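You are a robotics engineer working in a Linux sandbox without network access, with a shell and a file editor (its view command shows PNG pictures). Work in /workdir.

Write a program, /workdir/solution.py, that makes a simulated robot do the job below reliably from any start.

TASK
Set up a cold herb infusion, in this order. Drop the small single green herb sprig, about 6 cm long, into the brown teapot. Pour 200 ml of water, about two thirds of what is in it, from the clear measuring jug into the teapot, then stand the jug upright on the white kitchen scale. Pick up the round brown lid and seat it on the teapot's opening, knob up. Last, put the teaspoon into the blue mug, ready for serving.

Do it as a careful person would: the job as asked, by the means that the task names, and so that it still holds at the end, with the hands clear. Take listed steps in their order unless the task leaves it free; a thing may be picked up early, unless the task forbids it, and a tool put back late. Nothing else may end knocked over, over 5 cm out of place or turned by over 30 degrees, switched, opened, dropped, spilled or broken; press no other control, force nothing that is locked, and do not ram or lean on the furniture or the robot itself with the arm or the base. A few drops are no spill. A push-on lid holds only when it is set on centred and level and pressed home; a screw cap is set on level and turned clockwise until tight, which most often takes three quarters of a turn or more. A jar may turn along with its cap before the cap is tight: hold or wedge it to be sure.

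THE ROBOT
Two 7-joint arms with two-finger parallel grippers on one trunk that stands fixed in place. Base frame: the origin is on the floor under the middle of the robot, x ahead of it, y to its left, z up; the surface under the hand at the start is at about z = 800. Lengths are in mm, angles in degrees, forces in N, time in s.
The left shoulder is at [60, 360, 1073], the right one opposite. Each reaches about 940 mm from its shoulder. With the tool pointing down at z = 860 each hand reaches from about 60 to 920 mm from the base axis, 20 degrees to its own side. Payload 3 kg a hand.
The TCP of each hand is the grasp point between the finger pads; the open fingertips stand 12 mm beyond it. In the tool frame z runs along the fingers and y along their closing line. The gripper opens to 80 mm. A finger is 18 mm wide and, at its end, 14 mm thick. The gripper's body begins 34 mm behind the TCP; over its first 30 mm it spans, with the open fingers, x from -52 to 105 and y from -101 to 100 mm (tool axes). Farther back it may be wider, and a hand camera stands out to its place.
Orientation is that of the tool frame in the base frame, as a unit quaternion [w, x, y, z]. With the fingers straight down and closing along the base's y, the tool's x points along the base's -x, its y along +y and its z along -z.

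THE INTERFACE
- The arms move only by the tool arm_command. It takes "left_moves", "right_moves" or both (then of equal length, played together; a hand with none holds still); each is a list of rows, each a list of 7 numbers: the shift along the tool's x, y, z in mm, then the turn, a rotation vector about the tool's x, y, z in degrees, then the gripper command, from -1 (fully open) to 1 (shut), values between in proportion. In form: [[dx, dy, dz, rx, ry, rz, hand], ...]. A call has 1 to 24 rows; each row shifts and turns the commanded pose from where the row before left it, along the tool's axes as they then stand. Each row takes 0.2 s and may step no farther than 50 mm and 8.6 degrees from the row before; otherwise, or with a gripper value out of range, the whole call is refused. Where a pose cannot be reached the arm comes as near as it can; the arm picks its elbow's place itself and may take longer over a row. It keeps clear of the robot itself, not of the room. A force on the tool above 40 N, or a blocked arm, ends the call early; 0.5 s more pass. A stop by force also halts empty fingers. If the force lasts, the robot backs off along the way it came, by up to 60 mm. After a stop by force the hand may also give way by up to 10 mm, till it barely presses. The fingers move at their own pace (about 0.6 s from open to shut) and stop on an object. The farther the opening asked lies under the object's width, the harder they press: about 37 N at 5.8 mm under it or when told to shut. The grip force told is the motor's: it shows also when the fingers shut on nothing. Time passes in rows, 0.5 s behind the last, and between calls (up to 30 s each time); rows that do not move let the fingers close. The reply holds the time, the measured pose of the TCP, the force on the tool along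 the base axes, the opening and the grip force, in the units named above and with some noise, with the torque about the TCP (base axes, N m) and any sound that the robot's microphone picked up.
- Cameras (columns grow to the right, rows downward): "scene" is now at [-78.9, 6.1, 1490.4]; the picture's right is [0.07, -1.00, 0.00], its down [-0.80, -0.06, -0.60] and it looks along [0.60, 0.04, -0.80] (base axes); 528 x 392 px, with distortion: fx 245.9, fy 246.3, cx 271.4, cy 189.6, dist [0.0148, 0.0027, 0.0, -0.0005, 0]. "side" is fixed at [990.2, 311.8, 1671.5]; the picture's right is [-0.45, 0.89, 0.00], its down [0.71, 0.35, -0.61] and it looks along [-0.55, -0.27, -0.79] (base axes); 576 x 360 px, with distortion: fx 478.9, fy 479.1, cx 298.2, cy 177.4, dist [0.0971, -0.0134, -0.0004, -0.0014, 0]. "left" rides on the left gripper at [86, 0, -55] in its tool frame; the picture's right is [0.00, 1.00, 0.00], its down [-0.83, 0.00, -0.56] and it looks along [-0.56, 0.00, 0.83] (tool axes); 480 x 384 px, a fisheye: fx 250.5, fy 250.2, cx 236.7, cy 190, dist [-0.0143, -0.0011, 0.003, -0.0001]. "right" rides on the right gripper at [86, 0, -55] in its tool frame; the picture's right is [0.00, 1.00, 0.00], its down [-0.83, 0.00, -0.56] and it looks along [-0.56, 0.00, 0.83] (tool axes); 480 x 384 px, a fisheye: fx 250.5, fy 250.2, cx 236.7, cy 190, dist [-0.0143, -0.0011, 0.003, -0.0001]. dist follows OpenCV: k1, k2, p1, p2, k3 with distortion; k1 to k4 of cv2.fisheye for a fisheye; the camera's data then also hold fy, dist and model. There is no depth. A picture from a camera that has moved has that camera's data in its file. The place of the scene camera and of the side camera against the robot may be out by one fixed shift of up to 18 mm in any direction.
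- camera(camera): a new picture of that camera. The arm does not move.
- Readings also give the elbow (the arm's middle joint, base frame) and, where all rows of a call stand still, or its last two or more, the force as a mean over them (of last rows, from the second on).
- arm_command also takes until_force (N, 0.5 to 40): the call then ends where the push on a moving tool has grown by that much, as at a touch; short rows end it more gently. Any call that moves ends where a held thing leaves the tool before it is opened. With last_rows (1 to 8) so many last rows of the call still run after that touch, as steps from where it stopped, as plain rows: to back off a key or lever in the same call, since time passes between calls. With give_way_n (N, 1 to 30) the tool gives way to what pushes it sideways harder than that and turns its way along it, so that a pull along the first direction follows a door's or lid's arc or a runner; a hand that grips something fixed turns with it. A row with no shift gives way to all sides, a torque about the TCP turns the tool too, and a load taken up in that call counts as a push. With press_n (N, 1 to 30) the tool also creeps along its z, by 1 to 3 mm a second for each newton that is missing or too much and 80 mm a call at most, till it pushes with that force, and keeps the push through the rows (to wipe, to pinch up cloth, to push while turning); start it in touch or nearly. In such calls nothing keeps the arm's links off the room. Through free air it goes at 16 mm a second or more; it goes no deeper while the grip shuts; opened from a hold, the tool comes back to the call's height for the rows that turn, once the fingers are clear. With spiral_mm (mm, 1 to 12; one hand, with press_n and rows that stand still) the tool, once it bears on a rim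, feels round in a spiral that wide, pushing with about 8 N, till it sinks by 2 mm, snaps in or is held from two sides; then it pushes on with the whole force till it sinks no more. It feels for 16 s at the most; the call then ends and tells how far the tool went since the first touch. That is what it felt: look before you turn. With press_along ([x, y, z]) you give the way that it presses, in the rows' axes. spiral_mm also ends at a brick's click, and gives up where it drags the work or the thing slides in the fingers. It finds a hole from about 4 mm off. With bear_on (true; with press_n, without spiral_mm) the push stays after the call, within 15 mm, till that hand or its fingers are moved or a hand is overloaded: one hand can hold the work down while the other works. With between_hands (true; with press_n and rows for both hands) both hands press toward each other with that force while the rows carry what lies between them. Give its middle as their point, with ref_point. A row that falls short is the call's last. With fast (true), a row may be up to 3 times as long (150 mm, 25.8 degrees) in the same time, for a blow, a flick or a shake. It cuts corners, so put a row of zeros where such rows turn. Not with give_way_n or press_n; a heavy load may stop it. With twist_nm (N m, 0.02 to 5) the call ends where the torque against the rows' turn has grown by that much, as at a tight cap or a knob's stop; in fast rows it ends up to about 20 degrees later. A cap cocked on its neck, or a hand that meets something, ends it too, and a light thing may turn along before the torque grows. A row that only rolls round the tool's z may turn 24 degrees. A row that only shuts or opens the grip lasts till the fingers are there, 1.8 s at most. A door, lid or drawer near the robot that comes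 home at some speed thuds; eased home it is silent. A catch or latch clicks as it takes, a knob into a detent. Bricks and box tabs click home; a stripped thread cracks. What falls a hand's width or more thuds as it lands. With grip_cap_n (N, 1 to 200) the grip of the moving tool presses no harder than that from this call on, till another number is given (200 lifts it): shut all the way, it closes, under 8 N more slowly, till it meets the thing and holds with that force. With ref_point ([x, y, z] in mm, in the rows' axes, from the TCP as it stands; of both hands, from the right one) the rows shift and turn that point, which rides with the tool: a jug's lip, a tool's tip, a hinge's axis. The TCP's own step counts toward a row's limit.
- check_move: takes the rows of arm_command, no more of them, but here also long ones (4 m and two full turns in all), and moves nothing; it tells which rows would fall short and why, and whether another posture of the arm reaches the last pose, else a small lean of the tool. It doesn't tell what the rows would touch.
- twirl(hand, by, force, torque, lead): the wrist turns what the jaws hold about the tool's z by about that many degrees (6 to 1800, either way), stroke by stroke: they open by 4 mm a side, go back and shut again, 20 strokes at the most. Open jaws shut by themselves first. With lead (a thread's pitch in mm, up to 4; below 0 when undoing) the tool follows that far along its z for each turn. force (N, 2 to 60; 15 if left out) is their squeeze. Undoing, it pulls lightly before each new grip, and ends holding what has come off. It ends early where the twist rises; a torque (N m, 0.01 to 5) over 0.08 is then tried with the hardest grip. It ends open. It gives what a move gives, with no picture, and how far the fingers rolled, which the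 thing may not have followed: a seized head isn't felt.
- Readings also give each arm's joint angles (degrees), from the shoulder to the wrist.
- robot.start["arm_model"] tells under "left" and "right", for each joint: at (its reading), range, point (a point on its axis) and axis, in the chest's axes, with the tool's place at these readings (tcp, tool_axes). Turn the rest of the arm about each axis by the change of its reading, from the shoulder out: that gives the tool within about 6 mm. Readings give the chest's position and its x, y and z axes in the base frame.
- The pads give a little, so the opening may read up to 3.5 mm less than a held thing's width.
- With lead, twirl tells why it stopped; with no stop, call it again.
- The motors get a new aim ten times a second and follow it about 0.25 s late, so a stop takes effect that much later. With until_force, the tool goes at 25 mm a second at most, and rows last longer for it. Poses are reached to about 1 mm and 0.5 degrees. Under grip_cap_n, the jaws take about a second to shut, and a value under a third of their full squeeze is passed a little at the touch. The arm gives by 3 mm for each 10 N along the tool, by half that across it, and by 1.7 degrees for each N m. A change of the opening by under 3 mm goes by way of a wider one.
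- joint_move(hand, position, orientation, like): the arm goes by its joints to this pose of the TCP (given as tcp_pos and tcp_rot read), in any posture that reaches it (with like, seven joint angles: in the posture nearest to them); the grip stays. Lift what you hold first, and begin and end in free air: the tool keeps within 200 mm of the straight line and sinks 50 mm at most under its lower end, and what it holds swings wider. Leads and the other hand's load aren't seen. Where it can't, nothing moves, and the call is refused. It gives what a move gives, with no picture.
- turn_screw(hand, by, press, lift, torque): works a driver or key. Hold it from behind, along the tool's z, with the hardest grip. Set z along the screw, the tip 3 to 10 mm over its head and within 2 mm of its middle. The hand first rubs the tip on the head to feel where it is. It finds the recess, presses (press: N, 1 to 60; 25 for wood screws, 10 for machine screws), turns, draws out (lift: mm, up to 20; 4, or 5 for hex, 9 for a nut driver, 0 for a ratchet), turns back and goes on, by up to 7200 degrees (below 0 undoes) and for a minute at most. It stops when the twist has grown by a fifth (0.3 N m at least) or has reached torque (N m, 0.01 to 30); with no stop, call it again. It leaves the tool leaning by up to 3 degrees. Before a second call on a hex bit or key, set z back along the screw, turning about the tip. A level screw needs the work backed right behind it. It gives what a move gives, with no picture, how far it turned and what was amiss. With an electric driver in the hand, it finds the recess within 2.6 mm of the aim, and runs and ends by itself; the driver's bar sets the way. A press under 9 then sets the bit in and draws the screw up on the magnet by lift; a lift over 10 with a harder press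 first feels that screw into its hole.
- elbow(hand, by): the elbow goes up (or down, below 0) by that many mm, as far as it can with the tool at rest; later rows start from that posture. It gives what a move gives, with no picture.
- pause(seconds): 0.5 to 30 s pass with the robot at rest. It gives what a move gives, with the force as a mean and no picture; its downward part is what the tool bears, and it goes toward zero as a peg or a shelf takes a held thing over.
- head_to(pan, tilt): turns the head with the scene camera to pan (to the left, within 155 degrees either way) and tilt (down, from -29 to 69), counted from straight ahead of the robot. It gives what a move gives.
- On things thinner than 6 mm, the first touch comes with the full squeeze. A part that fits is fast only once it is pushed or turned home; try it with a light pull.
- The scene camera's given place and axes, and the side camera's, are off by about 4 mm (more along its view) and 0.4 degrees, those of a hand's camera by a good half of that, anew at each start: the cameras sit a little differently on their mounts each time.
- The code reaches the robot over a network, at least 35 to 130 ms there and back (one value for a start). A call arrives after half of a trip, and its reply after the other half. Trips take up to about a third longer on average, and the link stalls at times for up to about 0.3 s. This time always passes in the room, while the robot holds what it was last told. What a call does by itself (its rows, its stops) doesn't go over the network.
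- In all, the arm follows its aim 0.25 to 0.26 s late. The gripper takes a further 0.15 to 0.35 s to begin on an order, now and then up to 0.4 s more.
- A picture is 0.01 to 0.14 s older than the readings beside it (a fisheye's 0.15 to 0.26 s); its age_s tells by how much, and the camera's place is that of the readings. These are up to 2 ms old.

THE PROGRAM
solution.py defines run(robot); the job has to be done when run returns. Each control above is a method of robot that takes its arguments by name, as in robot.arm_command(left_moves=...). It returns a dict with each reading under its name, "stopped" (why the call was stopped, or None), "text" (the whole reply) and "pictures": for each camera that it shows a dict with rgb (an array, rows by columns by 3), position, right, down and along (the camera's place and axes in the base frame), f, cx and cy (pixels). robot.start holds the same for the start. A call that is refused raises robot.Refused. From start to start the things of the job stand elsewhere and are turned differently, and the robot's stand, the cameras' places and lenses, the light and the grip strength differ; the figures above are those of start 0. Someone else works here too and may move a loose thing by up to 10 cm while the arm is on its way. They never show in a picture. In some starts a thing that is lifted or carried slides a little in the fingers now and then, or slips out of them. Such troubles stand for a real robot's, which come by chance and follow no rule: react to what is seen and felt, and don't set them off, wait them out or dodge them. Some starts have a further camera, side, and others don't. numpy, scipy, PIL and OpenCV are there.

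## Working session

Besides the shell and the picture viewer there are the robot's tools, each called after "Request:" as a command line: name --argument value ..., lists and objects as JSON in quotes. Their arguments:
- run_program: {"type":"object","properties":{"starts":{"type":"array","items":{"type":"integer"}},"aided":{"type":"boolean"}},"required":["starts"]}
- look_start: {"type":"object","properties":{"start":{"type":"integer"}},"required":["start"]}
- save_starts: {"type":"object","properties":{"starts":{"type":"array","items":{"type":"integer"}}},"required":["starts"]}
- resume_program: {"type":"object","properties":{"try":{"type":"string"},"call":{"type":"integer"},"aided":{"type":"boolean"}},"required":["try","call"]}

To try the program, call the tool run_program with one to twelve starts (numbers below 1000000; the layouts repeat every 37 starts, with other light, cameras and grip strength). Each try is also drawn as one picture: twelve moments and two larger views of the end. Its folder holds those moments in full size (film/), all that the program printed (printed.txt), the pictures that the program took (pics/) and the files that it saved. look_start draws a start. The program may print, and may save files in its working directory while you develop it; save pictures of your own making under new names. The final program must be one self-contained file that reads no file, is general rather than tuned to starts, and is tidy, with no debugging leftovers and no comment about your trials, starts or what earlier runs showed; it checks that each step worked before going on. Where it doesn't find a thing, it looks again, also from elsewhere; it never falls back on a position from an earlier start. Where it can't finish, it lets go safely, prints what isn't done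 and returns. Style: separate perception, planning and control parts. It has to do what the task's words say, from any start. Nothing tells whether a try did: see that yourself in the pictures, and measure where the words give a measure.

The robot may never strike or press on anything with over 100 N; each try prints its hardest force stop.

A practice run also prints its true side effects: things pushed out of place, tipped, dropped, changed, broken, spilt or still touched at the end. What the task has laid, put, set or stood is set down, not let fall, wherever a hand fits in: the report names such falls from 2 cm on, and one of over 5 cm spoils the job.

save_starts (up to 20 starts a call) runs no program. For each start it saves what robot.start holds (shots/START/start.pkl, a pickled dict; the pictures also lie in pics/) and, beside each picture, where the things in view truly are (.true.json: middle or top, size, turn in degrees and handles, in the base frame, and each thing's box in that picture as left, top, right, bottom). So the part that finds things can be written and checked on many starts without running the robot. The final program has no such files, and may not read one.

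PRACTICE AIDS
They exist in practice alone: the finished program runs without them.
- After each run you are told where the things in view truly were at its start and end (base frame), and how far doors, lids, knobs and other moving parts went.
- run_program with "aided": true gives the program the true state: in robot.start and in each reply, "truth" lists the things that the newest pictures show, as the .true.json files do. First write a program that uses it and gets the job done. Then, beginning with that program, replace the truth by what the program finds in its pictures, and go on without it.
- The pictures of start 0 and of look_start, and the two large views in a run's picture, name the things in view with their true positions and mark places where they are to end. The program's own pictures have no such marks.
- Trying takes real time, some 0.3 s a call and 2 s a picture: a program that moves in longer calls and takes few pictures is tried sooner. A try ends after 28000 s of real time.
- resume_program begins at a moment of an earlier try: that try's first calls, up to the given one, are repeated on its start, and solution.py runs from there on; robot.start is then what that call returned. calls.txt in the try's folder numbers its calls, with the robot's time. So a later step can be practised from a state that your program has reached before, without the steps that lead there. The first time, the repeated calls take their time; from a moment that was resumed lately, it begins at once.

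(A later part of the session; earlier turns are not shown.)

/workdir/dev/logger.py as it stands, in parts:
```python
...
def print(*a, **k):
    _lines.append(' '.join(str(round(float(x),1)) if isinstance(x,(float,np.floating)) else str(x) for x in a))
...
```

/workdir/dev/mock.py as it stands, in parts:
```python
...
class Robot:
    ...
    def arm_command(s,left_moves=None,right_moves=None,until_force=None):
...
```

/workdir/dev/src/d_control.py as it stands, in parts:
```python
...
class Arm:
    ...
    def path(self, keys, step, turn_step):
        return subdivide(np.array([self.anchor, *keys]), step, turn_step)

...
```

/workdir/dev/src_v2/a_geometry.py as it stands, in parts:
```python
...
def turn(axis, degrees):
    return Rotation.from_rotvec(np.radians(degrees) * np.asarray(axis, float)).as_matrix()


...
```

```bash
cd /workdir/dev; cat src/b_perception.py
```

```text
# ======================================================================================
# Perception
# ======================================================================================

WORK_AREA = (290.0, 800.0, -560.0, 560.0)       # x and y range in which things are looked for
FINGER_PARTS = [((0, 12), (14, 12), (17, -8), (0, -8)), ((6, -6), (17, -4), (31, -24), (31, -38), (12, -38))]


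def ramp(values, none, full):
    return np.clip((values - none) / (full - none), 0, 1)


# How much a pixel looks like each material, from its brightness and its red and blue against green,
# all as logarithms and counted from those of the table's wood.
MATERIALS = {
    "wood": lambda light, red, blue: ramp(np.hypot(red, blue - red), 0.4, 0.15) * ramp(light, -1.2, -0.7),
    "dark": lambda light, red, blue: ramp(light, -0.15, -0.9) * ramp(blue, 0.9, 0.6),
    "glaze": lambda light, red, blue: ramp(red, 0.04, 0.26) * ramp(light, -0.1, -0.5) * ramp(light, -2.5, -1.3),
    "hollow": lambda light, red, blue: np.maximum(ramp(light, -1.1, -2.4), ramp(red, 0.15, -0.2) * ramp(light, -0.1, -0.5)),
    "glass": lambda light, red, blue: ramp(blue - red, -0.1, 0.7) * 2.5,
    "water": lambda light, red, blue: ramp(blue - red, 0.1, 0.35) * ramp(blue - red, 0.8, 0.6) * ramp(light, -0.7, -0.4),
    "tint": lambda light, red, blue: -red,
    "pale": lambda light, red, blue: ramp(blue - red, 0.1, 0.65),
    "blue": lambda light, red, blue: ramp(blue - red, 0.9, 1.35),
    "white": lambda light, red, blue: ramp(blue - red, 0.25, 0.7) * ramp(light, -0.2, 0.3),
    "green": lambda light, red, blue: ramp(red, -0.06, -0.22) * ramp(blue, 0.3, 0.05) * ramp(light, 0.05, -0.25),
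    "steel": lambda light, red, blue: np.minimum(1, ramp(blue - red, 0.1, 0.65) + ramp(light, -0.15, -1.1) * ramp(red, 0.2, 0.05)),
}


class Picture:
    """A hand camera's picture. Counting its colours from the wood's takes out the light and the camera's
    colour cast. What the hand hides is NaN."""

    def __init__(self, data, pose, opening):
        self.data, self.pose, self.opening = data, pose, opening
        self.position = np.float32(data["position"])
        self.axes = np.float32([data["right"], data["down"], data["along"]])
        logs = np.log(cv2.GaussianBlur(np.float32(data["rgb"]), (0, 0), 0.6) + 6)
        colours = np.dstack([logs.mean(2), logs[..., 0] - logs[..., 1], logs[..., 2] - logs[..., 1]])
        colours[self.hidden()] = np.nan
        self.colours = np.moveaxis(colours - self.wood_colour(colours), 2, 0)
        self.shades = {}

    def project(self, points):
        seen = (np.asarray(points, np.float32) - self.position) @ self.axes.T
        off_axis = np.hypot(seen[..., 0], seen[..., 1]) + 1e-6
        angle = np.arctan2(off_axis, seen[..., 2])
        bent = angle * np.polyval(np.float32([*self.data["dist"][::-1], 1]), np.minimum(angle, 1.3) ** 2)
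        focal, centre = [self.data["f"], self.data["fy"]], [self.data["cx"], self.data["cy"]]
        return seen[..., :2] * (bent / off_axis)[..., None] * np.float32(focal) + np.float32(centre)

    def sample(self, image, points):
        """The image's values where the points (n, m, 3) appear."""
        return cv2.remap(image, self.project(points), None, cv2.INTER_LINEAR, borderValue=(np.nan,) * 4)

    def shade(self, material, blur=0.0):
        if (material, blur) not in self.shades:
            image = np.float32(MATERIALS[material](*self.colours))
            if blur:
                seen = np.isfinite(image)
                weight = cv2.GaussianBlur(np.float32(seen), (0, 0), blur)
                image = cv2.GaussianBlur(np.nan_to_num(image), (0, 0), blur) / np.where(seen, weight, np.nan)
            self.shades[material, blur] = image
        return self.shades[material, blur]

    def from_tool(self, points):
        return self.pose[:3] + np.asarray(points, float) @ tool_axes(self.pose).T

    def hidden(self):
        rows, columns = np.indices(self.data["rgb"].shape[:2])
        mask = np.uint8(np.hypot(columns - self.data["cx"], rows - self.data["cy"]) > 260)
        edge = self.project(self.from_tool(grid_points((23,), np.linspace(-130, 130, 27), (-34,))))
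        mask[rows > np.interp(columns, *edge.T)] = 1
        for side, part in product((-1, 1), FINGER_PARTS):
            corners = [(x, side * (self.opening / 2 + y), z) for x in (-10, 10) for y, z in part]
            cv2.fillConvexPoly(mask, cv2.convexHull(np.int32(self.project(self.from_tool(corners)))), 1)
        return cv2.dilate(mask, np.ones((11, 11), np.uint8)) > 0

    def wood_colour(self, colours):
        seen = self.sample(colours, area_grid(WORK_AREA, 8, TABLE_Z)).reshape(-1, 3)
        seen = seen[(seen[:, 1] > 0.1) & (seen[:, 1] < 0.55) & (seen[:, 2] < -0.3)]
        if len(seen) < 20:
            return np.full(3, np.nan, np.float32)
        return np.median(seen[seen[:, 0] >= np.percentile(seen[:, 0], 25)], axis=0)


def area_grid(area, step, z):
    """Points (x, y, 3) that cover an area at the height z."""
    x, y = np.meshgrid(np.arange(*area[:2], step), np.arange(*area[2:], step), indexing="ij")
    return np.dstack([x, y, np.full_like(x, z)])


def area_around(thing, reach):
    return thing.x - reach, thing.x + reach, thing.y - reach, thing.y + reach


def fuse(pictures, points, values):
    """Mean of the values that the pictures give for the points; near views count most. NaN if none does."""
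    weights = np.array([np.sum((points - picture.position) ** 2, axis=-1) ** -2.0 for picture in pictures])
    weights = weights * np.isfinite(values)
    return np.nansum(weights * values, 0) / np.where(weights.any(0), weights.sum(0), np.nan)


def top_view(pictures, material, points):
    """The material's shade at the points, 0 where they are out of view."""
    return np.nan_to_num(fuse(pictures, points, [picture.sample(picture.shade(material), points) for picture in pictures]))


# ---- Outlines ------------------------------------------------------------------------
# A piece of outline is a row of points with tangents and radii, in the thing's own axes. The edge is seen
# at that radius from each point, square to the tangent and to the line of sight, with the material inside.

Outline = namedtuple("Outline", "material points tangents radii")


def curve(material, points):
    """An edge that runs anticlockwise round the material, seen from above."""
    points = np.array(points, float)
    return Outline(material, (points[1:] + points[:-1]) / 2, np.diff(points, axis=0), np.zeros(len(points) - 1))


def ring(material, radius, height, count=36):
    angles = np.linspace(0, 360, count + 1)
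    return curve(material, np.reshape(radius, (-1, 1)) / np.cos(np.pi / count) * heading(angles) + height * Z)


def tube(material, stations, count):
    """Both sides of a bent rod through the stations (x, z, radius)."""
    x, z, radii = (np.interp(np.linspace(0, len(stations) - 1, count), np.arange(len(stations)), column)
                   for column in np.transpose(stations))
    points = np.column_stack([x, 0 * x, z])
    tangents = np.gradient(points, axis=0)
    return Outline(material, np.vstack([points, points]), np.vstack([tangents, -tangents]), np.r_[radii, radii])


def ball(material, height, radius, count=36):
    tangents = heading(np.arange(count) * 360 / count)
    return Outline(material, np.tile(height * Z, (count, 1)), tangents, np.full(count, radius))


def plate(material, along, across, height, count):
    """The straight parts of the sides of a level rectangle, given by its ranges."""
    corners = [(along[i], across[j], height) for i, j in ((0, 0), (1, 0), (1, 1), (0, 1), (0, 0))]
    sides = [curve(material, np.linspace(a, b, count + 3)[1:-1]) for a, b in zip(corners, corners[1:])]
    return Outline(material, *(np.concatenate([side[k] for side in sides]) for k in (1, 2, 3)))


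def inverse(outline):
    return outline._replace(tangents=-outline.tangents)


JUG_RIM_RADII = np.interp(np.abs(wrap(np.linspace(0, 360, 49))), (0, 145, 165, 180), (59.5, 59.5, 64.5, 72))
SPOON_STATIONS = SPOON_PROFILE[1:-1, [0, 2, 1]]         # as (x, z, radius)

# A thing shows as a blob of some material, at a height, with a radius and at a place along the thing.
Blob = namedtuple("Blob", "material height radius along", defaults=(0.0,))
# The sharp outlines place a thing exactly; the rough ones only help to tell it from other things.
Model = namedtuple("Model", "blobs sharp rough least_support yaw_step", defaults=(10.0,))
MODELS = {
    "teapot": Model(
        [Blob("hollow", POT_HEIGHT, 38), Blob("glaze", 75, 62)],
        [ring("hollow", POT_MOUTH - 1, POT_HEIGHT, 60),
         tube("dark", [(-82, 55, 17), (-97, 80, 11), (-108, 103, 8.5), (-120, 114, 7.5)], 10)],
        [ball("glaze", 71, 67), tube("dark", [(80, 100, 7.5), (100, 98, 7.5), (113, 72, 7.5), (110, 55, 7.5)], 8)],
        0.4),
    "scale": Model(
        [Blob("white", SCALE_HEIGHT, 90)],
        [plate("white", (-110, 110), (-85, 85), 15, 14)],
        [inverse(plate("white", (-95, -72), (-30, 30), SCALE_HEIGHT, 3))],
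        0.4),
    "jug": Model(
        [Blob("water", 30, 48)],
        [ring("glass", JUG_RIM_RADII, JUG_HEIGHT, 48), ring("glass", 51.3, JUG_WATER_LEVEL),
         tube("glass", [(66, 135, 10.5), (92, 133, 10.5)], 8), tube("glass", [(95, 125, 10.5), (95, 45, 10.5)], 5)],
        [ring("glass", JUG_FOOT, 2, 18)],
        0.4),
    "mug": Model(
        [Blob("pale", 80, 38), Blob("blue", 50, 42)],
        [ring("pale", MUG_RADIUS + 0.8, MUG_HEIGHT),
         tube("blue", [(46, 80, 6), (63, 78, 5), (72, 55, 4.5), (61, 28, 4.5)], 12)],
        [inverse(ring("blue", 36.5, MUG_HEIGHT, 18)), ring("blue", MUG_RADIUS, 3, 18)],
        0.3),
    "lid": Model(
        [Blob("glaze", 15, 40)],
        [ring(material, LID_RADIUS, LID_EDGE_HEIGHT, 30) for material in ("dark", "glaze")],
        [],
        0.5, 360.0),
    "spoon": Model(
        [Blob("pale", 8, 14, 46)],
        [tube("steel", SPOON_STATIONS[:5], 16), tube("pale", SPOON_STATIONS[6:], 9),
         curve("pale", [(68, -6, 6), (70, 0, 6), (68, 6, 6)]), curve("steel", [(-68, 2, 2), (-69, 0, 2), (-68, -2, 2)])],
        [],
        0.6, 5.0),
}


def outline_fit(outlines, pictures, places, axes, blur, full=1.0):
    """For each placing (n, 3), (n, 3, 3): the mean step in shade across the outlines where they are in
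    view, as a share of the full step. Outlines that are mostly out of view count for less."""
    total, count = np.zeros(len(places)), np.zeros(len(places))
    places, axes = np.float32(places), np.float32(axes).swapaxes(1, 2)
    for material, points, tangents, radii in outlines:
        centres, tangents = np.float32(points) @ axes + places[:, None], np.float32(tangents) @ axes
        radii, steps = np.float32(radii)[:, None], []
        for picture in pictures:
            sight = centres - picture.position
            distance = np.linalg.norm(sight, axis=-1, keepdims=True)
            outward = np.cross(sight, tangents)
            outward /= np.linalg.norm(outward, axis=-1, keepdims=True) + 1e-6
            edge = radii / np.sqrt(np.maximum(1 - (radii / distance) ** 2, 0.3))
            gap = np.maximum((1 + blur) * distance / picture.data["f"], 1.3)
            inside = centres + np.where(edge > 0, np.maximum(edge - gap, 0), -gap) * outward
            shade = picture.shade(material, blur)
            step = picture.sample(shade, inside) - picture.sample(shade, centres + (edge + gap) * outward)
            steps.append(np.clip(step / full, -0.5, 1))
        steps = fuse(pictures, centres, steps)
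        total += np.nansum(steps, axis=1)
        count += np.isfinite(steps).sum(axis=1)
    return total / np.maximum(count, 0.6 * sum(len(outline.radii) for outline in outlines))


def climb(score, start, steps, rounds):
    """Pattern search for the best of score(candidates), with steps that halve when nothing is gained."""
    best, steps = np.array(start, float), np.array(steps, float)
    pattern = np.array(list(product(*[(0, -1, 1) if step else (0,) for step in steps])))
    for _ in range(rounds):
        scores = score(best + pattern * steps)
        winner = int(np.argmax(scores))
        best = best + pattern[winner] * steps
        if winner == 0:
            steps /= 2
    return best, scores[winner]


# ---- Things on the table -------------------------------------------------------------

def find_blobs(pictures, blob, area, count):
    """Middles of the patches that look most like the blob and least like their surroundings."""
    step = max(2.0, blob.radius / 8)
    points = area_grid(area + 1.8 * blob.radius * np.array([-1, 1, -1, 1]), step, TABLE_Z + blob.height)
    reach = np.hypot(*np.mgrid[-15:16, -15:16]) * step / blob.radius
    disc, around = reach < 1, (reach > 1.25) & (reach < 1.8)
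    kernel = disc / disc.sum() - around / around.sum()
    contrast = cv2.filter2D(np.float32(top_view(pictures, blob.material, points)), -1, kernel)
    x, y = points[..., 0], points[..., 1]
    peaks = ((contrast == ndimage.maximum_filter(contrast, 11)) & (contrast > 0.03)
             & (x > area[0]) & (x < area[1]) & (y > area[2]) & (y < area[3]))
    return points[peaks][np.argsort(-contrast[peaks])[:count], :2]


class Matcher:
    """Fits a thing's outlines to pictures. Candidates are rows of x, y and yaw."""

    def __init__(self, name, pictures):
        self.model, self.pictures = MODELS[name], pictures
        self.yaws = np.arange(0, 360, self.model.yaw_step)
        self.turning = 0.4 * self.model.yaw_step * (len(self.yaws) > 1)

    def fit(self, candidates, outlines, blur, full):
        places = np.column_stack([candidates[:, :2], np.full(len(candidates), TABLE_Z)])
        axes = Rotation.from_euler("z", candidates[:, 2:], degrees=True).as_matrix()
        return outline_fit(outlines, self.pictures, places, axes, blur, full)

    def coarse(self, candidates):
        return self.fit(candidates, self.model.sharp + self.model.rough, 2.5, 0.5)

    def best_yaw(self, places):
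        """The best candidate among places (n, yaws, 2) that go with the yaws."""
        candidates = np.column_stack([places.reshape(-1, 2), np.tile(self.yaws, len(places))])
        return candidates[np.argmax(self.coarse(candidates))]

    def approach(self, start):
        return climb(self.coarse, start, (3, 3, self.turning), 6)[0]

    def settle(self, start):
        """The exact fit near start, and the share of its outlines that the pictures support."""
        best = climb(lambda candidates: self.fit(candidates, self.model.sharp, 1.0, 1.0),
                     self.approach(start), (1.5, 1.5, self.turning / 2), 12)[0]
        return Thing(*best), self.fit(best[None], self.model.sharp + self.model.rough, 1.2, 0.35)[0]

    def search(self, area):
        starts = []
        for blob in self.model.blobs:
            shifts = blob.radius / 5 * grid_points((-1, 0, 1), (-1, 0, 1), (0,))[:, None]
            for middle in find_blobs(self.pictures, blob, area, int(np.clip(160 / blob.radius, 3, 10))):
                starts.append(self.approach(self.best_yaw(middle + (shifts - blob.along * heading(self.yaws))[..., :2])))
        if not starts:
            return None, 0.0
        best = np.array(starts)[np.argsort(-self.coarse(np.array(starts)))[:3]]
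        fits = [self.settle(start) for start in best]
        fits.append(self.settle(self.best_yaw(np.tile(best[0, :2], (1, len(self.yaws), 1)))))
        return max(fits, key=lambda fit: fit[1])


def find_sprig(pictures, area):
    """The green patch that has the sprig's size and lies by itself."""
    for middle in find_blobs(pictures, Blob("green", 6, 26), area, 4):
        points = area_grid(area_around(Thing(*middle), 70), 1.0, TABLE_Z + 6)
        green, places = top_view(pictures, "green", points), points[..., :2]
        for _ in range(3):
            inner = green * (np.linalg.norm(places - middle, axis=-1) < 40)
            middle = np.average(places, (0, 1), inner + 1e-9)
        spread, directions = np.linalg.eigh(np.cov(places.reshape(-1, 2).T, aweights=inner.ravel() + 1e-9))
        if 150 < inner.sum() < 1400 and green.sum() < 1.3 * inner.sum() and spread[0] < 11 ** 2:
            return Thing(*middle, np.degrees(np.arctan2(directions[1, 1], directions[0, 1])))
    return None


def locate(name, pictures, near=None):
    """Where a thing stands on the table, or None. With near, only that neighbourhood is searched, and a
    thing that is still there keeps about its yaw, even if its handle is out of view."""
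    area = area_around(near, 125) if near else WORK_AREA
    if name == "sprig":
        return find_sprig(pictures, area)
    matcher = Matcher(name, pictures)
    thing, support = matcher.search(area)
    if near:
        tracked, its_support = matcher.settle(near[:3])
        if thing is None or its_support + 0.1 > support or tracked.distance_to(thing) < 8:
            thing, support = tracked, its_support
    expected = near and thing and thing.distance_to(near) < 12
    return thing if support >= matcher.model.least_support * (0.75 if expected else 1) else None


# ---- Everything else on the table ----------------------------------------------------

def silhouettes(picture, things):
    mask = np.zeros(picture.colours[0].shape, np.uint8)
    for name, thing in things.items():
        for along, across, radius, height in BULK[name]:
            circle = (radius + 8) * heading(np.arange(0, 360, 30)) + (along, across, 0)
            corners = picture.project(thing.point(np.vstack([circle, circle + (height + 5) * Z])))
            cv2.fillConvexPoly(mask, cv2.convexHull(np.int32(corners)), 1)
    return mask > 0


class StereoPair:
    """The surfaces that two pictures from places side by side show, apart from the known things. Both are
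    redrawn as if taken straight down, with their rows along the line between the two places."""

    FOCAL, SHIFTS, MARGIN = 240.0, 96, np.array([260, 380])

    def __init__(self, first, second, things):
        self.origin = first.position
        line = second.position - first.position
        self.base = np.linalg.norm(line)
        across = np.cross(line, Z) / np.linalg.norm(np.cross(line, Z))
        self.axes = np.array([line / self.base, across, np.cross(line / self.base, across)])
        rows, columns = np.indices((760, 760))
        rays = np.dstack([columns - self.MARGIN[0], rows - self.MARGIN[1], np.full(rows.shape, self.FOCAL)]) @ self.axes
        images, usable = zip(*(self.redraw(picture, rays, things) for picture in (first, second)))
        matcher = cv2.StereoSGBM_create(0, self.SHIFTS, 5, P1=600, P2=2400, disp12MaxDiff=1, uniquenessRatio=12,
                                        speckleWindowSize=60, speckleRange=1, mode=cv2.STEREO_SGBM_MODE_HH)
        shift = matcher.compute(*images) / 16
        shift[(shift < 4) | ~usable[0] | ~usable[1][rows, np.clip(columns - np.int32(shift), 0, columns)]] = np.nan
        # Most of what is seen is the table, which shows up any error in the two places.
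        error = shift - self.base * rays[..., 2] / (TABLE_Z - self.origin[2])
        shift -= np.median(np.append(error[np.abs(error) < 3], 0))
        self.depth = np.float32(self.FOCAL * self.base / shift)
        self.points = (self.origin + rays * self.depth[..., None] / self.FOCAL)[np.isfinite(shift)]

    @staticmethod
    def redraw(picture, rays, things):
        colours = picture.sample(np.dstack([*picture.colours, np.float32(silhouettes(picture, things))]), picture.position + rays)
        usable = ndimage.binary_erosion(np.isfinite(colours[..., 0]) & (colours[..., 3] == 0), iterations=3)
        return np.uint8(np.clip(np.nan_to_num(colours[..., :3]) * (60, 120, 120) + (170, 128, 100), 0, 255)), usable

    def depth_behind(self, points):
        """How far behind each point this pair sees a surface; NaN where it sees none."""
        seen = (points - self.origin) @ self.axes.T
        column, row = np.clip(np.rint(seen[:, :2] * self.FOCAL / seen[:, 2:] + self.MARGIN).astype(int), 0, 759).T
        return self.depth[row, column] - seen[:, 2]


class Clutter:
    """Everything on the table that is not one of the known things, as solid columns up to the highest
    surface seen. A surface is dropped if other pairs see through it and none confirms it. Flat things
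    only show in that the table is not bare wood there."""

    AREA, CELL, LOWEST, HIGHEST = (260.0, 1000.0, -680.0, 680.0), 5.0, 24.0, 290.0

    def __init__(self, pictures, things):
        pairs = [StereoPair(first, second, things) for first, second in zip(pictures[::2], pictures[1::2])]
        points = np.vstack([pair.points for pair in pairs])
        points = points[(points > (*self.AREA[::2], TABLE_Z - 10)).all(1) & (points < (*self.AREA[1::2], TABLE_Z + self.HIGHEST)).all(1)]
        self.table_edge = np.percentile(points[points[:, 2] < TABLE_Z + 10, 0], 2)
        points = points[points[:, 2] > TABLE_Z + self.LOWEST]
        behind = np.array([pair.depth_behind(points) for pair in pairs])
        points = points[((np.abs(behind) < 20).sum(0) > 1) | ~(behind > 20).any(0)]
        counts = np.zeros(self.cells(np.array([*self.AREA[1::2], TABLE_Z + self.HIGHEST + 150])) + 1)
        np.add.at(counts, tuple(self.cells(points).T), 1)
        surface = (counts > 0) & (ndimage.uniform_filter(counts, 3) * 27 > 15)
        self.solid = np.logical_or.accumulate(surface[..., ::-1], axis=2)[..., ::-1]
        footprint = self.solid[..., 0]      # lone patches too thin to stand are mismatches
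        self.solid[~ndimage.binary_propagation(ndimage.binary_erosion(footprint, np.ones((3, 3))), np.ones((3, 3)), footprint)] = False
        self.field = np.float32(ndimage.distance_transform_edt(~self.solid) - 0.5) * self.CELL
        covered = top_view(pictures, "wood", area_grid(self.AREA, self.CELL, TABLE_Z)) < 0.5
        self.bare = ndimage.distance_transform_edt(~ndimage.binary_opening(covered, np.ones((4, 4)))) * self.CELL

    def cells(self, points):
        return np.rint((points - (*self.AREA[::2], TABLE_Z)) / self.CELL).astype(int)

    def bare_radius(self, spots):
        """How far the table is bare around each spot."""
        return self.bare[tuple(self.cells(spots)[:, :2].T)]

    def distance(self, points):
        cells = self.cells(points)
        inside = np.clip(cells, 0, np.array(self.field.shape) - 1)
        beyond = np.linalg.norm(np.float32(cells - inside), axis=-1) * self.CELL
        return np.hypot(self.field[inside[..., 0], inside[..., 1], inside[..., 2]], beyond)


# ---- Things in the hand --------------------------------------------------------------

# Outlines that show of a held thing, and how it can slip: ranges of the shifts along its own axes and
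# of its swivel between the pads.
IN_HAND = {
    "lid": (MODELS["lid"].sharp, (-9, 9), (-6, 6), (-6, 6), (0, 0)),
    "spoon": (MODELS["spoon"].sharp, (-45, 30), (-3, 3), (0, 0), (-66, 66)),
}


def held_fit(outlines, picture, hold, blur=2.0, full=0.35):
    """How well the picture supports each hold, given as places (n, 3) and axes (n, 3, 3) or singly."""
    axes = tool_axes(picture.pose) @ np.reshape(hold.axes, (-1, 3, 3)).swapaxes(1, 2)
    places = picture.pose[:3] - (axes @ np.reshape(hold.place, (-1, 3, 1)))[..., 0]
    return outline_fit(outlines, [picture], places, axes, blur, full)


def measure_hold(name, picture, hold):
    """How the thing really sits in the hand, and the share of its outlines that the picture supports."""
    outlines, *ranges = IN_HAND[name]

    def slipped(slips):
        return Hold(hold.place + slips[..., :3], hold.axes @ Rotation.from_rotvec(slips[..., 3:] * Y, degrees=True).as_matrix())

    slips = np.array(list(product(*[np.arange(low, high + 1, 3.0) for low, high in ranges])))
    best = slips[np.argmax(held_fit(outlines, picture, slipped(slips), 3.5, 0.5) - np.linalg.norm(slips, axis=1) / 1000)]
    best = climb(lambda slips: held_fit(outlines, picture, slipped(slips), 1.5, 1.0), best,
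                 [1.5 * (high > low) for low, high in ranges], 10)[0]
    return slipped(best), held_fit(outlines, picture, slipped(best))[0]


def jug_slide(picture, hold):
    """How far the full jug has slid down between the pads: its water then looks smaller."""
    slips = grid_points(range(-8, 9, 2), range(-8, 9, 2), range(-8, 37, 2))
    holds = Hold(hold.place + slips, np.tile(hold.axes, (len(slips), 1, 1)))
    return slips[np.argmax(held_fit([ring("tint", 51.3, JUG_WATER_LEVEL, 48)], picture, holds, 1.2, 0.06)), 2]


# ---- Results -------------------------------------------------------------------------

def mouth_points(pot):
    points = area_grid(area_around(pot, POT_MOUTH), 1.0, TABLE_Z + POT_HEIGHT)
    return points[np.hypot(points[..., 0] - pot.x, points[..., 1] - pot.y) < POT_MOUTH - 3][None]


def sprig_is_in(picture, pot):
    """In the dark of the brown teapot only the sprig is green."""
    smooth = cv2.GaussianBlur(np.float32(picture.data["rgb"]), (0, 0), 3) + 1
    red, green, blue = picture.sample(smooth, mouth_points(pot))[0].T
    return np.mean(green ** 2 > 1.7 * red * blue) > 0.01


def mouth_is_shut(picture, pot):
    """The mouth shows as brown glaze, with nothing of the dark inside."""
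    light, glaze = (picture.sample(image, mouth_points(pot)) for image in (picture.colours[0], picture.shade("glaze")))
    return np.mean(light < -1.9) < 0.02 and np.mean(glaze > 0.2) > 0.7


def spoon_is_in(picture, mug):
    """The end of the handle shows beyond the mug's rim."""
    handle = tube("steel", [(45, 0, 4), (66, 0, 4.3)], 10)
    leans, azimuths = grid_points((24, 28, 32), np.arange(0, 360, 2), (0,))[:, :2].T
    axes = Rotation.from_euler("yz", np.column_stack([leans - 90, azimuths]), degrees=True).as_matrix()
    middles = mug.point((0, 0, 66)) + 12.5 * heading(azimuths)
    free_handle = np.abs(wrap(azimuths - mug.yaw)) > 18
    return outline_fit([handle], [picture], middles, axes, 1.2, 0.35)[free_handle].max() > 0.52


DIGIT_PITCH, DIGIT_WIDTH, DIGIT_HEIGHT, DISPLAY_STEP = 11.0, 9.8, 14.0, 0.5


def digit_template(digit):
    font = cv2.FONT_HERSHEY_COMPLEX if digit in (1, 3) else cv2.FONT_HERSHEY_SIMPLEX    # the nearer shape
    sheet = cv2.putText(np.zeros((200, 200), np.uint8), str(digit), (30, 160), font, 5, 255, 20)
    left, top, width, height = cv2.boundingRect(sheet)
    size = (round(DIGIT_WIDTH / DISPLAY_STEP), round(DIGIT_HEIGHT / DISPLAY_STEP))
    glyph = np.pad(cv2.resize(np.float32(sheet[top:top + height, left:left + width]), size, interpolation=cv2.INTER_AREA), ((4, 4), (1, 1)))
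    return cv2.GaussianBlur(glyph, (0, 0), 1.5)


def read_scale(picture, scale):
    """The three-figure weight on the display in grams, or None."""
    along, across = np.meshgrid(np.arange(-66, -100, -DISPLAY_STEP), np.arange(35, -20, -DISPLAY_STEP), indexing="ij")
    ink = -picture.sample(np.float32(picture.data["rgb"]).mean(2), scale.point(np.dstack([along, across, 0 * along + SCALE_HEIGHT])))
    matches = np.array([cv2.matchTemplate(np.nan_to_num(ink), digit_template(digit), cv2.TM_CCOEFF_NORMED) for digit in range(10)])
    matches = ndimage.maximum_filter(matches, (1, 1, 3))
    pitch = round(DIGIT_PITCH / DISPLAY_STEP)
    places = np.array([matches[..., k * pitch:matches.shape[2] - (2 - k) * pitch] for k in range(3)])
    fits = places.max(1).min(0)
    row, column = np.unravel_index(np.argmax(places.max(1).sum(0)), fits.shape)
    return int(places[:, :, row, column].argmax(1) @ (100, 10, 1)) if fits[row, column] > 0.68 else None
```

```bash
cd /workdir/dev; cp -r src src_v3; cat ed.py; cat tr.py; cat ds.py | head -50; ls ../runs | tail -45 | tr '\n' ' '; cat ../runs/019_start16/out.txt | head -70
```

```text
def sub(f,a,b):
    s=open(f).read(); assert s.count(a)==1,(f,a,s.count(a)); open(f,'w').write(s.replace(a,b))
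G,P,C,D='src/a_geometry.py','src/b_perception.py','src/c_planning.py','src/d_control.py'
import pickle,sys,numpy as np
run=sys.argv[1]; a=int(sys.argv[2]); b=int(sys.argv[3]); side=sys.argv[4]; names=sys.argv[5:]
for n,m,c,r,t in pickle.load(open(f'/workdir/runs/{run}/trace.pkl','rb')):
    if a<=n<=b:
        print(n,m[:5],c[:10],'t%.1f'%r['time'],np.round(r[side+'_tcp_pos']).astype(int),'F',r[side+'_wrist_force'],'T',r[side+'_torque'],'w',r[side+'_grip_width'],r[side+'_grip_force'],(r.get('stopped') or '')[:40],r.get('heard',''),
          *[(k,np.round(t[k].get('centre',t[k].get('top'))).astype(int).tolist(),round(t[k]['yaw']),t[k].get('tilt','')) for k in names if k in t])
import pickle,glob,numpy as np,cv2,time
exec(open('src/a_geometry.py').read()); exec(open('src/c_planning.py').read()); exec(open('src/b_perception.py').read())
from data import logs
from sheet import sheet
def pic(d):
    r=d['read'];s=d['cam'];w,x,y,z=r[s+'_tcp_rot'];A=Rotation.from_quat([x,y,z,w]).as_matrix()
    return Picture(d,make_pose(r[s+'_tcp_pos'],spin_of(A,0),A),r[s+'_grip_width'])
def true(d):
    T=d['truth']
    def th(n,off=0,dy=0,key='centre'):
        x=T[n];p=np.array(x[key][:2])+off*heading(x['yaw']+dy)[:2];return Thing(p[0],p[1],x['yaw']+dy)
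    return dict(teapot=th('teapot',3.5),jug=th('jug',-14.5),lid=th('lid'),mug=th('mug',-19),scale=th('scale',-18,90,'top'),sprig=th('sprig'),spoon=th('spoon'))
def dots(im,P,pts,col,s=1):
    for u,v in P.project(pts).reshape(-1,2)*s+(s-1)/2:
        if 0<=u<im.shape[1]-1 and 0<=v<im.shape[0]-1: im[int(round(v)),int(round(u))]=col
def draw(im,P,outlines,place,axes,col,s=1):
    for m,pts,tan,rad in outlines:
        c=pts@axes.T+place; t=tan@axes.T; sight=c-P.position; D=np.linalg.norm(sight,axis=1,keepdims=True)
        o=np.cross(sight,t); o/=np.linalg.norm(o,axis=1,keepdims=True)
        e=rad[:,None]/np.sqrt(np.maximum(1-(rad[:,None]/D)**2,.3))
        for u,v in P.project(c+e*o)*s+(s-1)/2:
            if 0<=u<im.shape[1] and 0<=v<im.shape[0]: cv2.circle(im,(int(round(u)),int(round(v))),1 if s>1 else 0,col,-1)
def crop(P,name,things,half=110,size=330):
    t=things[0]; u,v=P.project(t.point((0,0,{'teapot':80,'jug':90,'mug':60}.get(name,10))))
    s=3; im=cv2.resize(np.uint8(np.clip(P.data['rgb']*(150/np.median(P.data['rgb'][...,0][50:250]))**.7,0,255)),None,fx=s,fy=s,interpolation=cv2.INTER_CUBIC)
    for t,c in zip(things,[(0,255,255),(255,0,255)]):
        if t is not None and name in MODELS: draw(im,P,MODELS[name].sharp+MODELS[name].rough,t.point((0,0,0)),turn(Z,t.yaw),c,s)
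    im=cv2.getRectSubPix(im,(2*half*s,2*half*s),(float(u*s),float(v*s)))
    return cv2.resize(im,(size,size),interpolation=cv2.INTER_AREA)
008_start17 009_start1 010_start17 011_start21 012_start1 013_start2 013_start3 013_start4 013_start5 013_start6 013_start7 014_start11 014_start12 014_start24 014_start28 014_start29 014_start36 014_start54 014_start9 015_start34 015_start45 015_start57 015_start8 016_start29 016_start3 017_start29 017_start3 018_start1 018_start12 018_start17 018_start24 018_start28 018_start29 018_start8 018_start9 019_start1 019_start12 019_start16 019_start19 019_start26 019_start28 019_start29 019_start31 019_start32 019_start35 # best_grasp left [451.  35. 816. -89.  -0.  15.   0.] m0.81 c7
# best_grasp left [451.  37. 814.  46.   0.   0.   0.] m0.96 c10
# best_grasp left [ 451.   36.  816. -102.    0.   15.   -0.] m0.45 c4
# best_grasp left [449.  39. 816. -27.   0. -15.   0.] m0.87 c15
# touch pick False 0.0
Setback: the fingers missed the sprig: they shut to 0.3 mm.
# best_grasp left [449.  20. 816. -83.   0.  15.  -0.] m1.40 c12
# best_grasp left [449.  24. 816.  67.   0.  15.  -0.] m0.74 c7
# best_grasp left [450.  19. 816. -78.  -0.  15.   0.] m1.04 c8
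# best_grasp left [ 450.   21.  814. -108.    0.    0.    0.] m0.75 c7
# touch pick False 0.0
Setback: the fingers missed the sprig: they shut to 0.1 mm.
# best_grasp right [437.  25. 816. 147.  -0.  15.  -0.] m1.63 c17
# best_grasp left [439.  22. 816. -78.   0.  15.  -0.] m1.55 c17
# best_grasp right [438.  28. 816. 155.   0.  15.  -0.] m1.68 c17
# best_grasp right [439.  27. 814.  80.   0.   0.   0.] m1.04 c16
# touch pick False 0.0
# grasp sprig 27.4 28.0
# plan_pour az28 spin18 c38 dir50
# grasp jug 4.2 27.8
Setback: the jug is no longer in the hand.
  [199] stopped in row 1 (left hand): the held thing left the tool; the commanded pose is now the 
Stopping: cannot find the jug. Not done: 200 ml of water into the teapot and the jug onto the scale; the lid onto the teapot; the teaspoon into the mug.
```

```bash
cd /workdir/dev; python3 tr.py 019_start16 194 202 left jug | cut -c1-230; cat > /tmp/slips.py <<'E'
import pickle,glob,numpy as np,os
for run in sorted(glob.glob('/workdir/runs/0*_start*')):
    f=run+'/trace.pkl'
    if not os.path.exists(f): continue
    T=pickle.load(open(f,'rb'))
    held=False;prev=None;out=[]
    for n,m,c,r,t in T:
        w=r['left_grip_width'];g=r['left_grip_force']
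        if 'jug' in t and 2<w<7 and g>10:
            j=t['jug']; cz=j.get('centre',j.get('top'))[2]
            out.append((n,round(r['left_tcp_pos'][2]),round(r['left_tcp_pos'][2]-cz),w,round(g)))
    if out: print(os.path.basename(run),out[0],[o[2] for o in out[1:]][:8])
E
python3 /tmp/slips.py | cut -c1-150 | tail -42
```

```text
194 pause wait t373.2 [562 170 974] F [0.2, 0.3, -0.7] T [-0.04, -0.03, -0.01] w 33.8 0.0   ('jug', [581, 131, 872], 80, 0)
196 arm_c play t377.5 [561 170 914] F [-0.8, 0.5, -0.3] T [-0.01, -0.01, 0.02] w 33.8 0.1   ('jug', [581, 131, 872], 80, 0)
197 arm_c play t379.1 [561 170 914] F [0.4, -0.6, 0.2] T [-0.08, 0.04, 0.14] w 4.2 27.8   ('jug', [580, 131, 873], 79, 0)
198 arm_c play t382.4 [ 562  171 1068] F [1.3, 0.7, -0.1] T [0.01, 0.05, -0.01] w 0.0 21.3   ('jug', [498, 401, 907], 58, 64)
199 arm_c play t383.2 [ 562  172 1068] F [0.4, -0.1, -0.4] T [0.0, -0.02, 0.0] w 0.0 21.9 stopped in row 1 (left hand): the held t  ('jug', [517, 547, 851], 36, 86)
200 joint go_home t385.0 [ 499  420 1160] F [0.0, -0.2, -0.2] T [0.0, -0.01, 0.02] w 0.0 22.0   ('jug', [517, 547, 851], 36, 86)
201 joint go_home t387.1 [ 500  420 1160] F [-0.4, -0.3, 0.5] T [0.02, -0.01, 0.0] w 0.0 22.0   ('jug', [517, 546, 851], 36, 86)
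202 arm_c play t388.6 [ 489  290 1160] F [0.3, 0.4, -0.5] T [-0.01, 0.0, 0.03] w 79.5 0.0   ('jug', [517, 546, 851], 36, 86)
008_start1 (41, 924, 51, 4.3, 21) [51, 52]
008_start17 (41, 922, 50, 4.2, 27) [49, 50, 49, 50, 62, 58, 52, 53]
013_start2 (53, 914, 42, 3.7, 22) [42, 41, 57, 54, 50, 51, 52, 43]
013_start3 (53, 914, 42, 3.8, 35) [42, 42, 57, 54, 50, 50, 53, 44]
013_start4 (53, 915, 43, 4.1, 36) [43, 43, 44, 58, 56, 52, 52, 53]
013_start5 (75, 914, 42, 4.1, 26) [42, 42, 58, 54, 50, 50, 53, 42]
013_start6 (53, 914, 42, 4.3, 30) [42, 41, 59, 56, 52, 51, 55, 45]
013_start7 (53, 915, 43, 4.2, 39) [42, 42, 57, 55, 50, 51, 54, 44]
014_start11 (53, 915, 42, 3.9, 33) [42, 42, 58, 55, 50, 51, 50, 42]
014_start12 (53, 914, 41, 3.7, 29) [42, 43, 58, 56, 51, 51, 51, 42]
014_start24 (53, 915, 43, 4.2, 33) [42, 42, 57, 54, 50, 50, 51, 42]
014_start28 (53, 915, 43, 4.0, 33) [42, 43, 58, 55, 50, 50, 51, 42]
014_start29 (70, 914, 41, 3.9, 23) [69, 68, 75, 69, 60, 61, 77, 72]
014_start36 (75, 914, 41, 4.1, 43) [41, 41, 57, 55, 49, 50, 50, 41]
014_start54 (53, 914, 41, 4.1, 25) [42, 42, 57, 54, 50, 50, 50, 41]
014_start9 (53, 914, 41, 4.0, 31) [41, 41, 57, 55, 50, 50, 50, 42]
017_start29 (91, 914, 42, 3.0, 23) [42, 41, 41, 40, 41, 40, 40, 40]
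017_start3 (91, 913, 41, 3.7, 35) [41, 41, 41, 41, 56, 56, 54, 53]
018_start12 (96, 913, 41, 4.3, 29) [41, 41, 41, 41, 40, 41, 40, 40]
018_start17 (95, 914, 42, 3.4, 27) [41, 42, 42, 42, 42, 42, 42, 40]
018_start24 (143, 913, 41, 3.7, 34) [40, 41, 41, 40, 57, 56, 54, 52]
018_start28 (95, 913, 40, 4.0, 34) [40, 41, 40, 40, 57, 56, 54, 52]
018_start29 (94, 913, 40, 3.3, 23) [42, 41, 40, 42, 43, 42, 42, 42]
018_start8 (95, 916, 43, 3.8, 22) [43, 43, 43, 43, 59, 58, 56, 54]
018_start9 (144, 913, 40, 3.8, 31) [40, 40, 41, 40, 57, 56, 54, 52]
019_start1 (96, 916, 43, 3.6, 21) [44, 43, 44, 43, 59, 58, 56, 53]
019_start16 (197, 914, 41, 4.2, 28) []
019_start19 (95, 916, 44, 3.3, 40) [43, 43, 44, 43, 43, 59, 58, 56]
019_start26 (139, 914, 41, 3.5, 37) [41, 41, 41, 41, 57, 57, 55, 52]
019_start28 (95, 913, 41, 4.0, 33) [41, 40, 40, 40, 56, 56, 54, 52]
019_start29 (95, 914, 41, 2.7, 23) [64, 64, 64, 43, 44, 44, 44, 44]
019_start31 (98, 913, 41, 3.8, 29) [40, 40, 40, 40, 56, 56, 54, 53]
019_start32 (96, 912, 39, 3.9, 31) [40, 40, 39, 40, 56, 55, 54, 52]
019_start35 (98, 912, 40, 4.0, 21) [40, 40, 40, 40, 56, 56, 54, 52]
```

```bash
cd /workdir/dev; cat > exp_slip.py <<'E'
def state(r):
    j=[t for t in r.get('truth') or [] if t['name']=='measuring jug']
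    j=j[0] if j else None
    print('t%.1f'%r['time'],np.round(r['left_tcp_pos']).astype(int),r['left_wrist_force'],r['left_grip_width'],r['left_grip_force'],j and (np.round(j['centre']).astype(int).tolist(),round(j['yaw']),j.get('tilt')),(r.get('stopped') or '')[:20])
def run(robot):
    r=robot.start
    w,x,y,z=r['left_tcp_rot']; A=Rotation.from_quat([x,y,z,w]).as_matrix()
    up=(A.T@Z*12).tolist()
    for k in range(13):
        r=robot.arm_command(left_moves=[up+[0,0,0,1]]); state(r)
        if r['left_grip_width']<0.8: break
    for k in range(2):
        r=robot.arm_command(left_moves=[[0,0,0,0,0,0,1]]); state(r)
E
cat src/a_geometry.py exp_slip.py > ../solution.py; sed -n 195,200p ../runs/019_start16/calls.txt | cut -c1-160; python3 -c "
import pickle
for n,m,c,r,t in pickle.load(open('/workdir/runs/019_start16/trace.pkl','rb')):
    if n==196: print({k:(v.get('centre',v.get('top')),v['yaw']) for k,v in t.items()})"
```

```text
195 373.3 s camera
196 377.5 s arm_command
197 379.1 s arm_command
198 382.4 s arm_command
199 383.2 s arm_command
200 385.0 s joint_move
{'sprig': ([652.0, -49.0, 814.0], 146.0), 'teapot': ([646.0, -50.0, 859.0], 0.0), 'jug': ([581.0, 131.0, 872.0], 80.0), 'scale': ([528.0, 350.0, 818.0], -90.0), 'lid': ([424.0, -128.0, 820.0], -172.0), 'spoon': ([562.0, -230.0, 807.0], -179.0), 'mug': ([465.0, -339.0, 847.0], 21.0)}
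```

Request:
resume_program --try "019_start16" --call 197 --aided true

```text
start 16: the program ran to its end; ended at 389 s after 13 calls; force stops 1, the hardest at 40 N; side effects: measuring jug tipped; spilled 297 ml or g; measuring jug was dropped, not set down; teapot lid was dragged, not carried; something was spilt; picture: runs/020_start16/film.png
truly, at the start (base frame, mm): marjoram sprig middle [450.0, 34.0, 806.0], turned 92.0 degrees; teapot middle [646.0, -50.0, 859.0], turned 0.0 degrees; measuring jug middle [581.0, 131.0, 872.0], turned 80.0 degrees; kitchen scale pan top [528.0, 350.0, 818.0], turned -90.0 degrees; teapot lid middle [439.0, -69.0, 820.0], turned -170.0 degrees; teaspoon middle [562.0, -230.0, 807.0], turned -179.0 degrees; mug middle [465.0, -339.0, 847.0], turned 21.0 degrees; ramekin middle [760.0, -300.0, 823.0], turned -90.0 degrees; flour scoop middle [560.0, -505.0, 821.0], turned 174.0 degrees; bottle cap middle [900.0, -370.0, 906.0], turned -90.0 degrees; lemon sign middle [794.0, 210.0, 928.0], turned -84.0 degrees; rose jar clasp middle [754.0, 112.0, 910.0], turned to 9.0 degrees (shut 184.0, open 9.0); dip dish middle [770.0, -430.0, 815.0], turned -90.0 degrees
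truly, at the end (base frame, mm): marjoram sprig middle [457.0, 7.0, 806.0], turned 129.0 degrees; teapot middle [646.0, -50.0, 859.0], turned 0.0 degrees; measuring jug middle [522.0, 197.0, 857.0], turned 55.0 degrees; kitchen scale pan top [528.0, 350.0, 818.0], turned -90.0 degrees; teapot lid middle [424.0, -128.0, 820.0], turned -172.0 degrees; teaspoon middle [562.0, -230.0, 807.0], turned -179.0 degrees; mug middle [465.0, -339.0, 847.0], turned 21.0 degrees; rose jar clasp middle [754.0, 112.0, 910.0], turned to 9.0 degrees (shut 184.0, open 9.0); lemon sign middle [794.0, 210.0, 928.0], turned -84.0 degrees; bottle cap middle [753.0, 299.0, 913.0], turned 162.0 degrees; bottle cap middle [707.0, 355.0, 913.0], turned 3.0 degrees; rose sign middle [833.0, 123.0, 929.0], turned -90.0 degrees; bottle cap middle [747.0, 341.0, 894.0], turned 108.0 degrees; kitchen scale tare button middle [424.0, 295.0, 819.0], slid to -0.0 (shut 0.0, open 2.0); lemon jar middle [791.0, 215.0, 876.0], turned -90.0 degrees; kitchen scale middle [510.0, 350.0, 809.0], turned -90.0 degrees
truly, parts that move: rose jar clasp turns from 184 (shut) to 9 (open) degrees: 9 at the start, 9 to 9 on the way, 9 at the end; kitchen scale tare button slides from 0 (shut) to 2 (open) mm: -0 at the start, -0 to -0 on the way, -0 at the end; chamomile jar clasp turns from 184 (shut) to 9 (open) degrees: 9 at the start, 9 to 9 on the way, 9 at the end; lavender jar clasp turns from 184 (shut) to 9 (open) degrees: 9 at the start, 9 to 9 on the way, 9 at the end; bottle drawer slides from 0 (shut) to 310 (open) mm: 0 at the start, 0 to 0 on the way, 0 at the end; rose jar lid turns from 0 (shut) to 221 (open) degrees: 221 at the start, 221 to 221 on the way, 221 at the end
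t376.9 [561 171 926] [-0.3, 0.1, -3.2] 4.1 27.4 ([579, 133, 884], 78, 1) 
t377.8 [561 171 938] [1.3, 0.2, -4.4] 4.1 28.2 ([579, 132, 896], 78, 1) 
t378.6 [561 170 950] [-0.9, 0.0, -4.8] 4.1 27.9 ([579, 131, 908], 78, 1) 
t379.5 [562 170 962] [0.1, -1.0, -5.0] 4.1 27.9 ([580, 132, 920], 78, 1) 
t380.3 [561 171 974] [1.2, 0.8, -4.9] 4.1 28.2 ([580, 132, 932], 78, 1) 
t381.2 [562 170 987] [0.3, -0.6, -4.2] 4.1 27.8 ([580, 132, 945], 78, 1) 
t382.0 [561 170 998] [-0.1, -0.2, -5.2] 4.1 28.3 ([580, 132, 956], 78, 1) 
t382.8 [ 561  171 1010] [0.1, 0.1, -4.2] 4.1 27.9 ([580, 132, 968], 78, 1) 
t383.7 [ 561  171 1022] [-0.6, 0.5, -4.5] 4.1 28.6 ([580, 133, 980], 78, 1) 
t384.6 [ 561  172 1034] [0.5, 0.0, -4.8] 4.1 28.1 ([579, 133, 992], 78, 1) 
t386.6 [ 562  170 1046] [0.8, -0.2, 0.7] 0.0 21.7 ([523, 197, 857], 55, 86) stopped in row 1 (le
t387.5 [ 562  170 1046] [-0.1, 0.0, 1.0] 0.0 21.8 ([522, 197, 857], 55, 86) stopped in row 1 (le
t389.1 [ 562  170 1046] [-0.1, -0.4, -0.2] 0.0 22.3 ([522, 197, 857], 55, 86)
```

```bash
cd /workdir/dev; cat > exp_slip.py <<'E'
def state(r):
    j=[t for t in r.get('truth') or [] if t['name']=='measuring jug']
    j=j[0] if j else None
    print('t%.1f'%r['time'],np.round(r['left_tcp_pos']).astype(int),r['left_wrist_force'][2],r['left_torque'],r['left_grip_width'],j and (np.round(j['centre']).astype(int).tolist(),round(j['yaw']),j.get('tilt')),(r.get('stopped') or '')[:20])
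def run(robot):
    r=robot.start
    w,x,y,z=r['left_tcp_rot']; A=Rotation.from_quat([x,y,z,w]).as_matrix()
    up=(A.T@Z*12).tolist()
    r=robot.arm_command(left_moves=[up+[0,0,0,1]]*3); state(r)
    flow=np.array([17.5,-53.3,0]); flow/=np.linalg.norm(flow)
    ax=A.T@np.cross(Z,flow)
    r=robot.arm_command(left_moves=[[0,0,0]+(ax*3).tolist()+[1]]*10); state(r)
    A=turn(np.cross(Z,flow),30)@A
    up=(A.T@Z*12).tolist()
    for k in range(7):
        r=robot.arm_command(left_moves=[up+[0,0,0,1]]*2); state(r)
        if r['left_grip_width']<0.8: break
    for k in range(1):
        r=robot.arm_command(left_moves=[[0,0,0,0,0,0,1]]); state(r)
E
cat src/a_geometry.py exp_slip.py > ../solution.py
```

```text
(no output)
```

Request:
resume_program --try "019_start16" --call 197 --aided true

```text
start 16: the program ran to its end; ended at 388 s after 10 calls; force stops 0; side effects: measuring jug is still touched; teapot lid was dragged, not carried; picture: runs/021_start16/film.png
truly, at the start (base frame, mm): marjoram sprig middle [450.0, 34.0, 806.0], turned 92.0 degrees; teapot middle [646.0, -50.0, 859.0], turned 0.0 degrees; measuring jug middle [581.0, 131.0, 872.0], turned 80.0 degrees; kitchen scale pan top [528.0, 350.0, 818.0], turned -90.0 degrees; teapot lid middle [439.0, -69.0, 820.0], turned -170.0 degrees; teaspoon middle [562.0, -230.0, 807.0], turned -179.0 degrees; mug middle [465.0, -339.0, 847.0], turned 21.0 degrees; ramekin middle [760.0, -300.0, 823.0], turned -90.0 degrees; flour scoop middle [560.0, -505.0, 821.0], turned 174.0 degrees; bottle cap middle [900.0, -370.0, 906.0], turned -90.0 degrees; lemon sign middle [794.0, 210.0, 928.0], turned -84.0 degrees; rose jar clasp middle [754.0, 112.0, 910.0], turned to 9.0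 degrees (shut 184.0, open 9.0); dip dish middle [770.0, -430.0, 815.0], turned -90.0 degrees
truly, at the end (base frame, mm): marjoram sprig middle [457.0, 7.0, 806.0], turned 129.0 degrees; teapot middle [646.0, -50.0, 859.0], turned 0.0 degrees; measuring jug middle [573.0, 157.0, 1061.0], turned 74.0 degrees; kitchen scale pan top [528.0, 350.0, 818.0], turned -90.0 degrees; teapot lid middle [424.0, -128.0, 820.0], turned -172.0 degrees; teaspoon middle [562.0, -230.0, 807.0], turned -179.0 degrees; mug middle [465.0, -339.0, 847.0], turned 21.0 degrees; lemon sign middle [794.0, 210.0, 928.0], turned -84.0 degrees; rose jar clasp middle [754.0, 112.0, 910.0], turned to 9.0 degrees (shut 184.0, open 9.0); bottle cap middle [753.0, 299.0, 913.0], turned 162.0 degrees; bottle cap middle [707.0, 355.0, 913.0], turned 3.0 degrees; rose sign middle [833.0, 123.0, 929.0], turned -90.0 degrees; bottle cap middle [747.0, 341.0, 894.0], turned 108.0 degrees; dropper cap middle [795.0, 298.0, 875.0], turned 160.0 degrees; lemon jar middle [791.0, 215.0, 876.0], turned -90.0 degrees; dropper cap middle [705.0, 397.0, 875.0], turned -117.0 degrees
truly, parts that move: rose jar clasp turns from 184 (shut) to 9 (open) degrees: 9 at the start, 9 to 9 on the way, 9 at the end; kitchen scale tare button slides from 0 (shut) to 2 (open) mm: -0 at the start, -0 to -0 on the way, -0 at the end; bottle drawer slides from 0 (shut) to 310 (open) mm: 0 at the start, 0 to 0 on the way, 0 at the end
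t377.4 [561 171 952] -3.6 [0.2, 0.1, 0.04] 4.1 ([580, 132, 910], 78, 1) 
t380.0 [562 171 950] -4.1 [0.12, 0.01, 0.01] 4.1 ([572, 157, 893], 75, 30) 
t381.0 [562 170 974] -4.4 [0.09, 0.03, -0.01] 4.1 ([572, 156, 917], 74, 30) 
t382.1 [561 170 997] -4.8 [0.06, 0.0, -0.01] 4.1 ([572, 157, 940], 74, 30) 
t383.2 [ 561  171 1022] -4.7 [0.12, 0.05, -0.01] 4.1 ([571, 157, 964], 74, 30) 
t384.2 [ 561  171 1047] -4.7 [0.07, 0.07, 0.04] 4.1 ([571, 157, 989], 74, 30) 
t385.2 [ 561  171 1070] -4.1 [0.06, 0.02, 0.01] 4.1 ([571, 157, 1013], 74, 30) 
t386.3 [ 561  171 1096] -4.1 [0.06, 0.01, 0.02] 4.1 ([572, 157, 1038], 74, 30) 
t387.3 [ 562  171 1119] -3.6 [0.06, 0.07, -0.01] 4.1 ([573, 157, 1061], 74, 30) 
t388.1 [ 562  171 1119] -4.6 [0.11, 0.01, 0.0] 4.1 ([573, 157, 1061], 74, 30)
```

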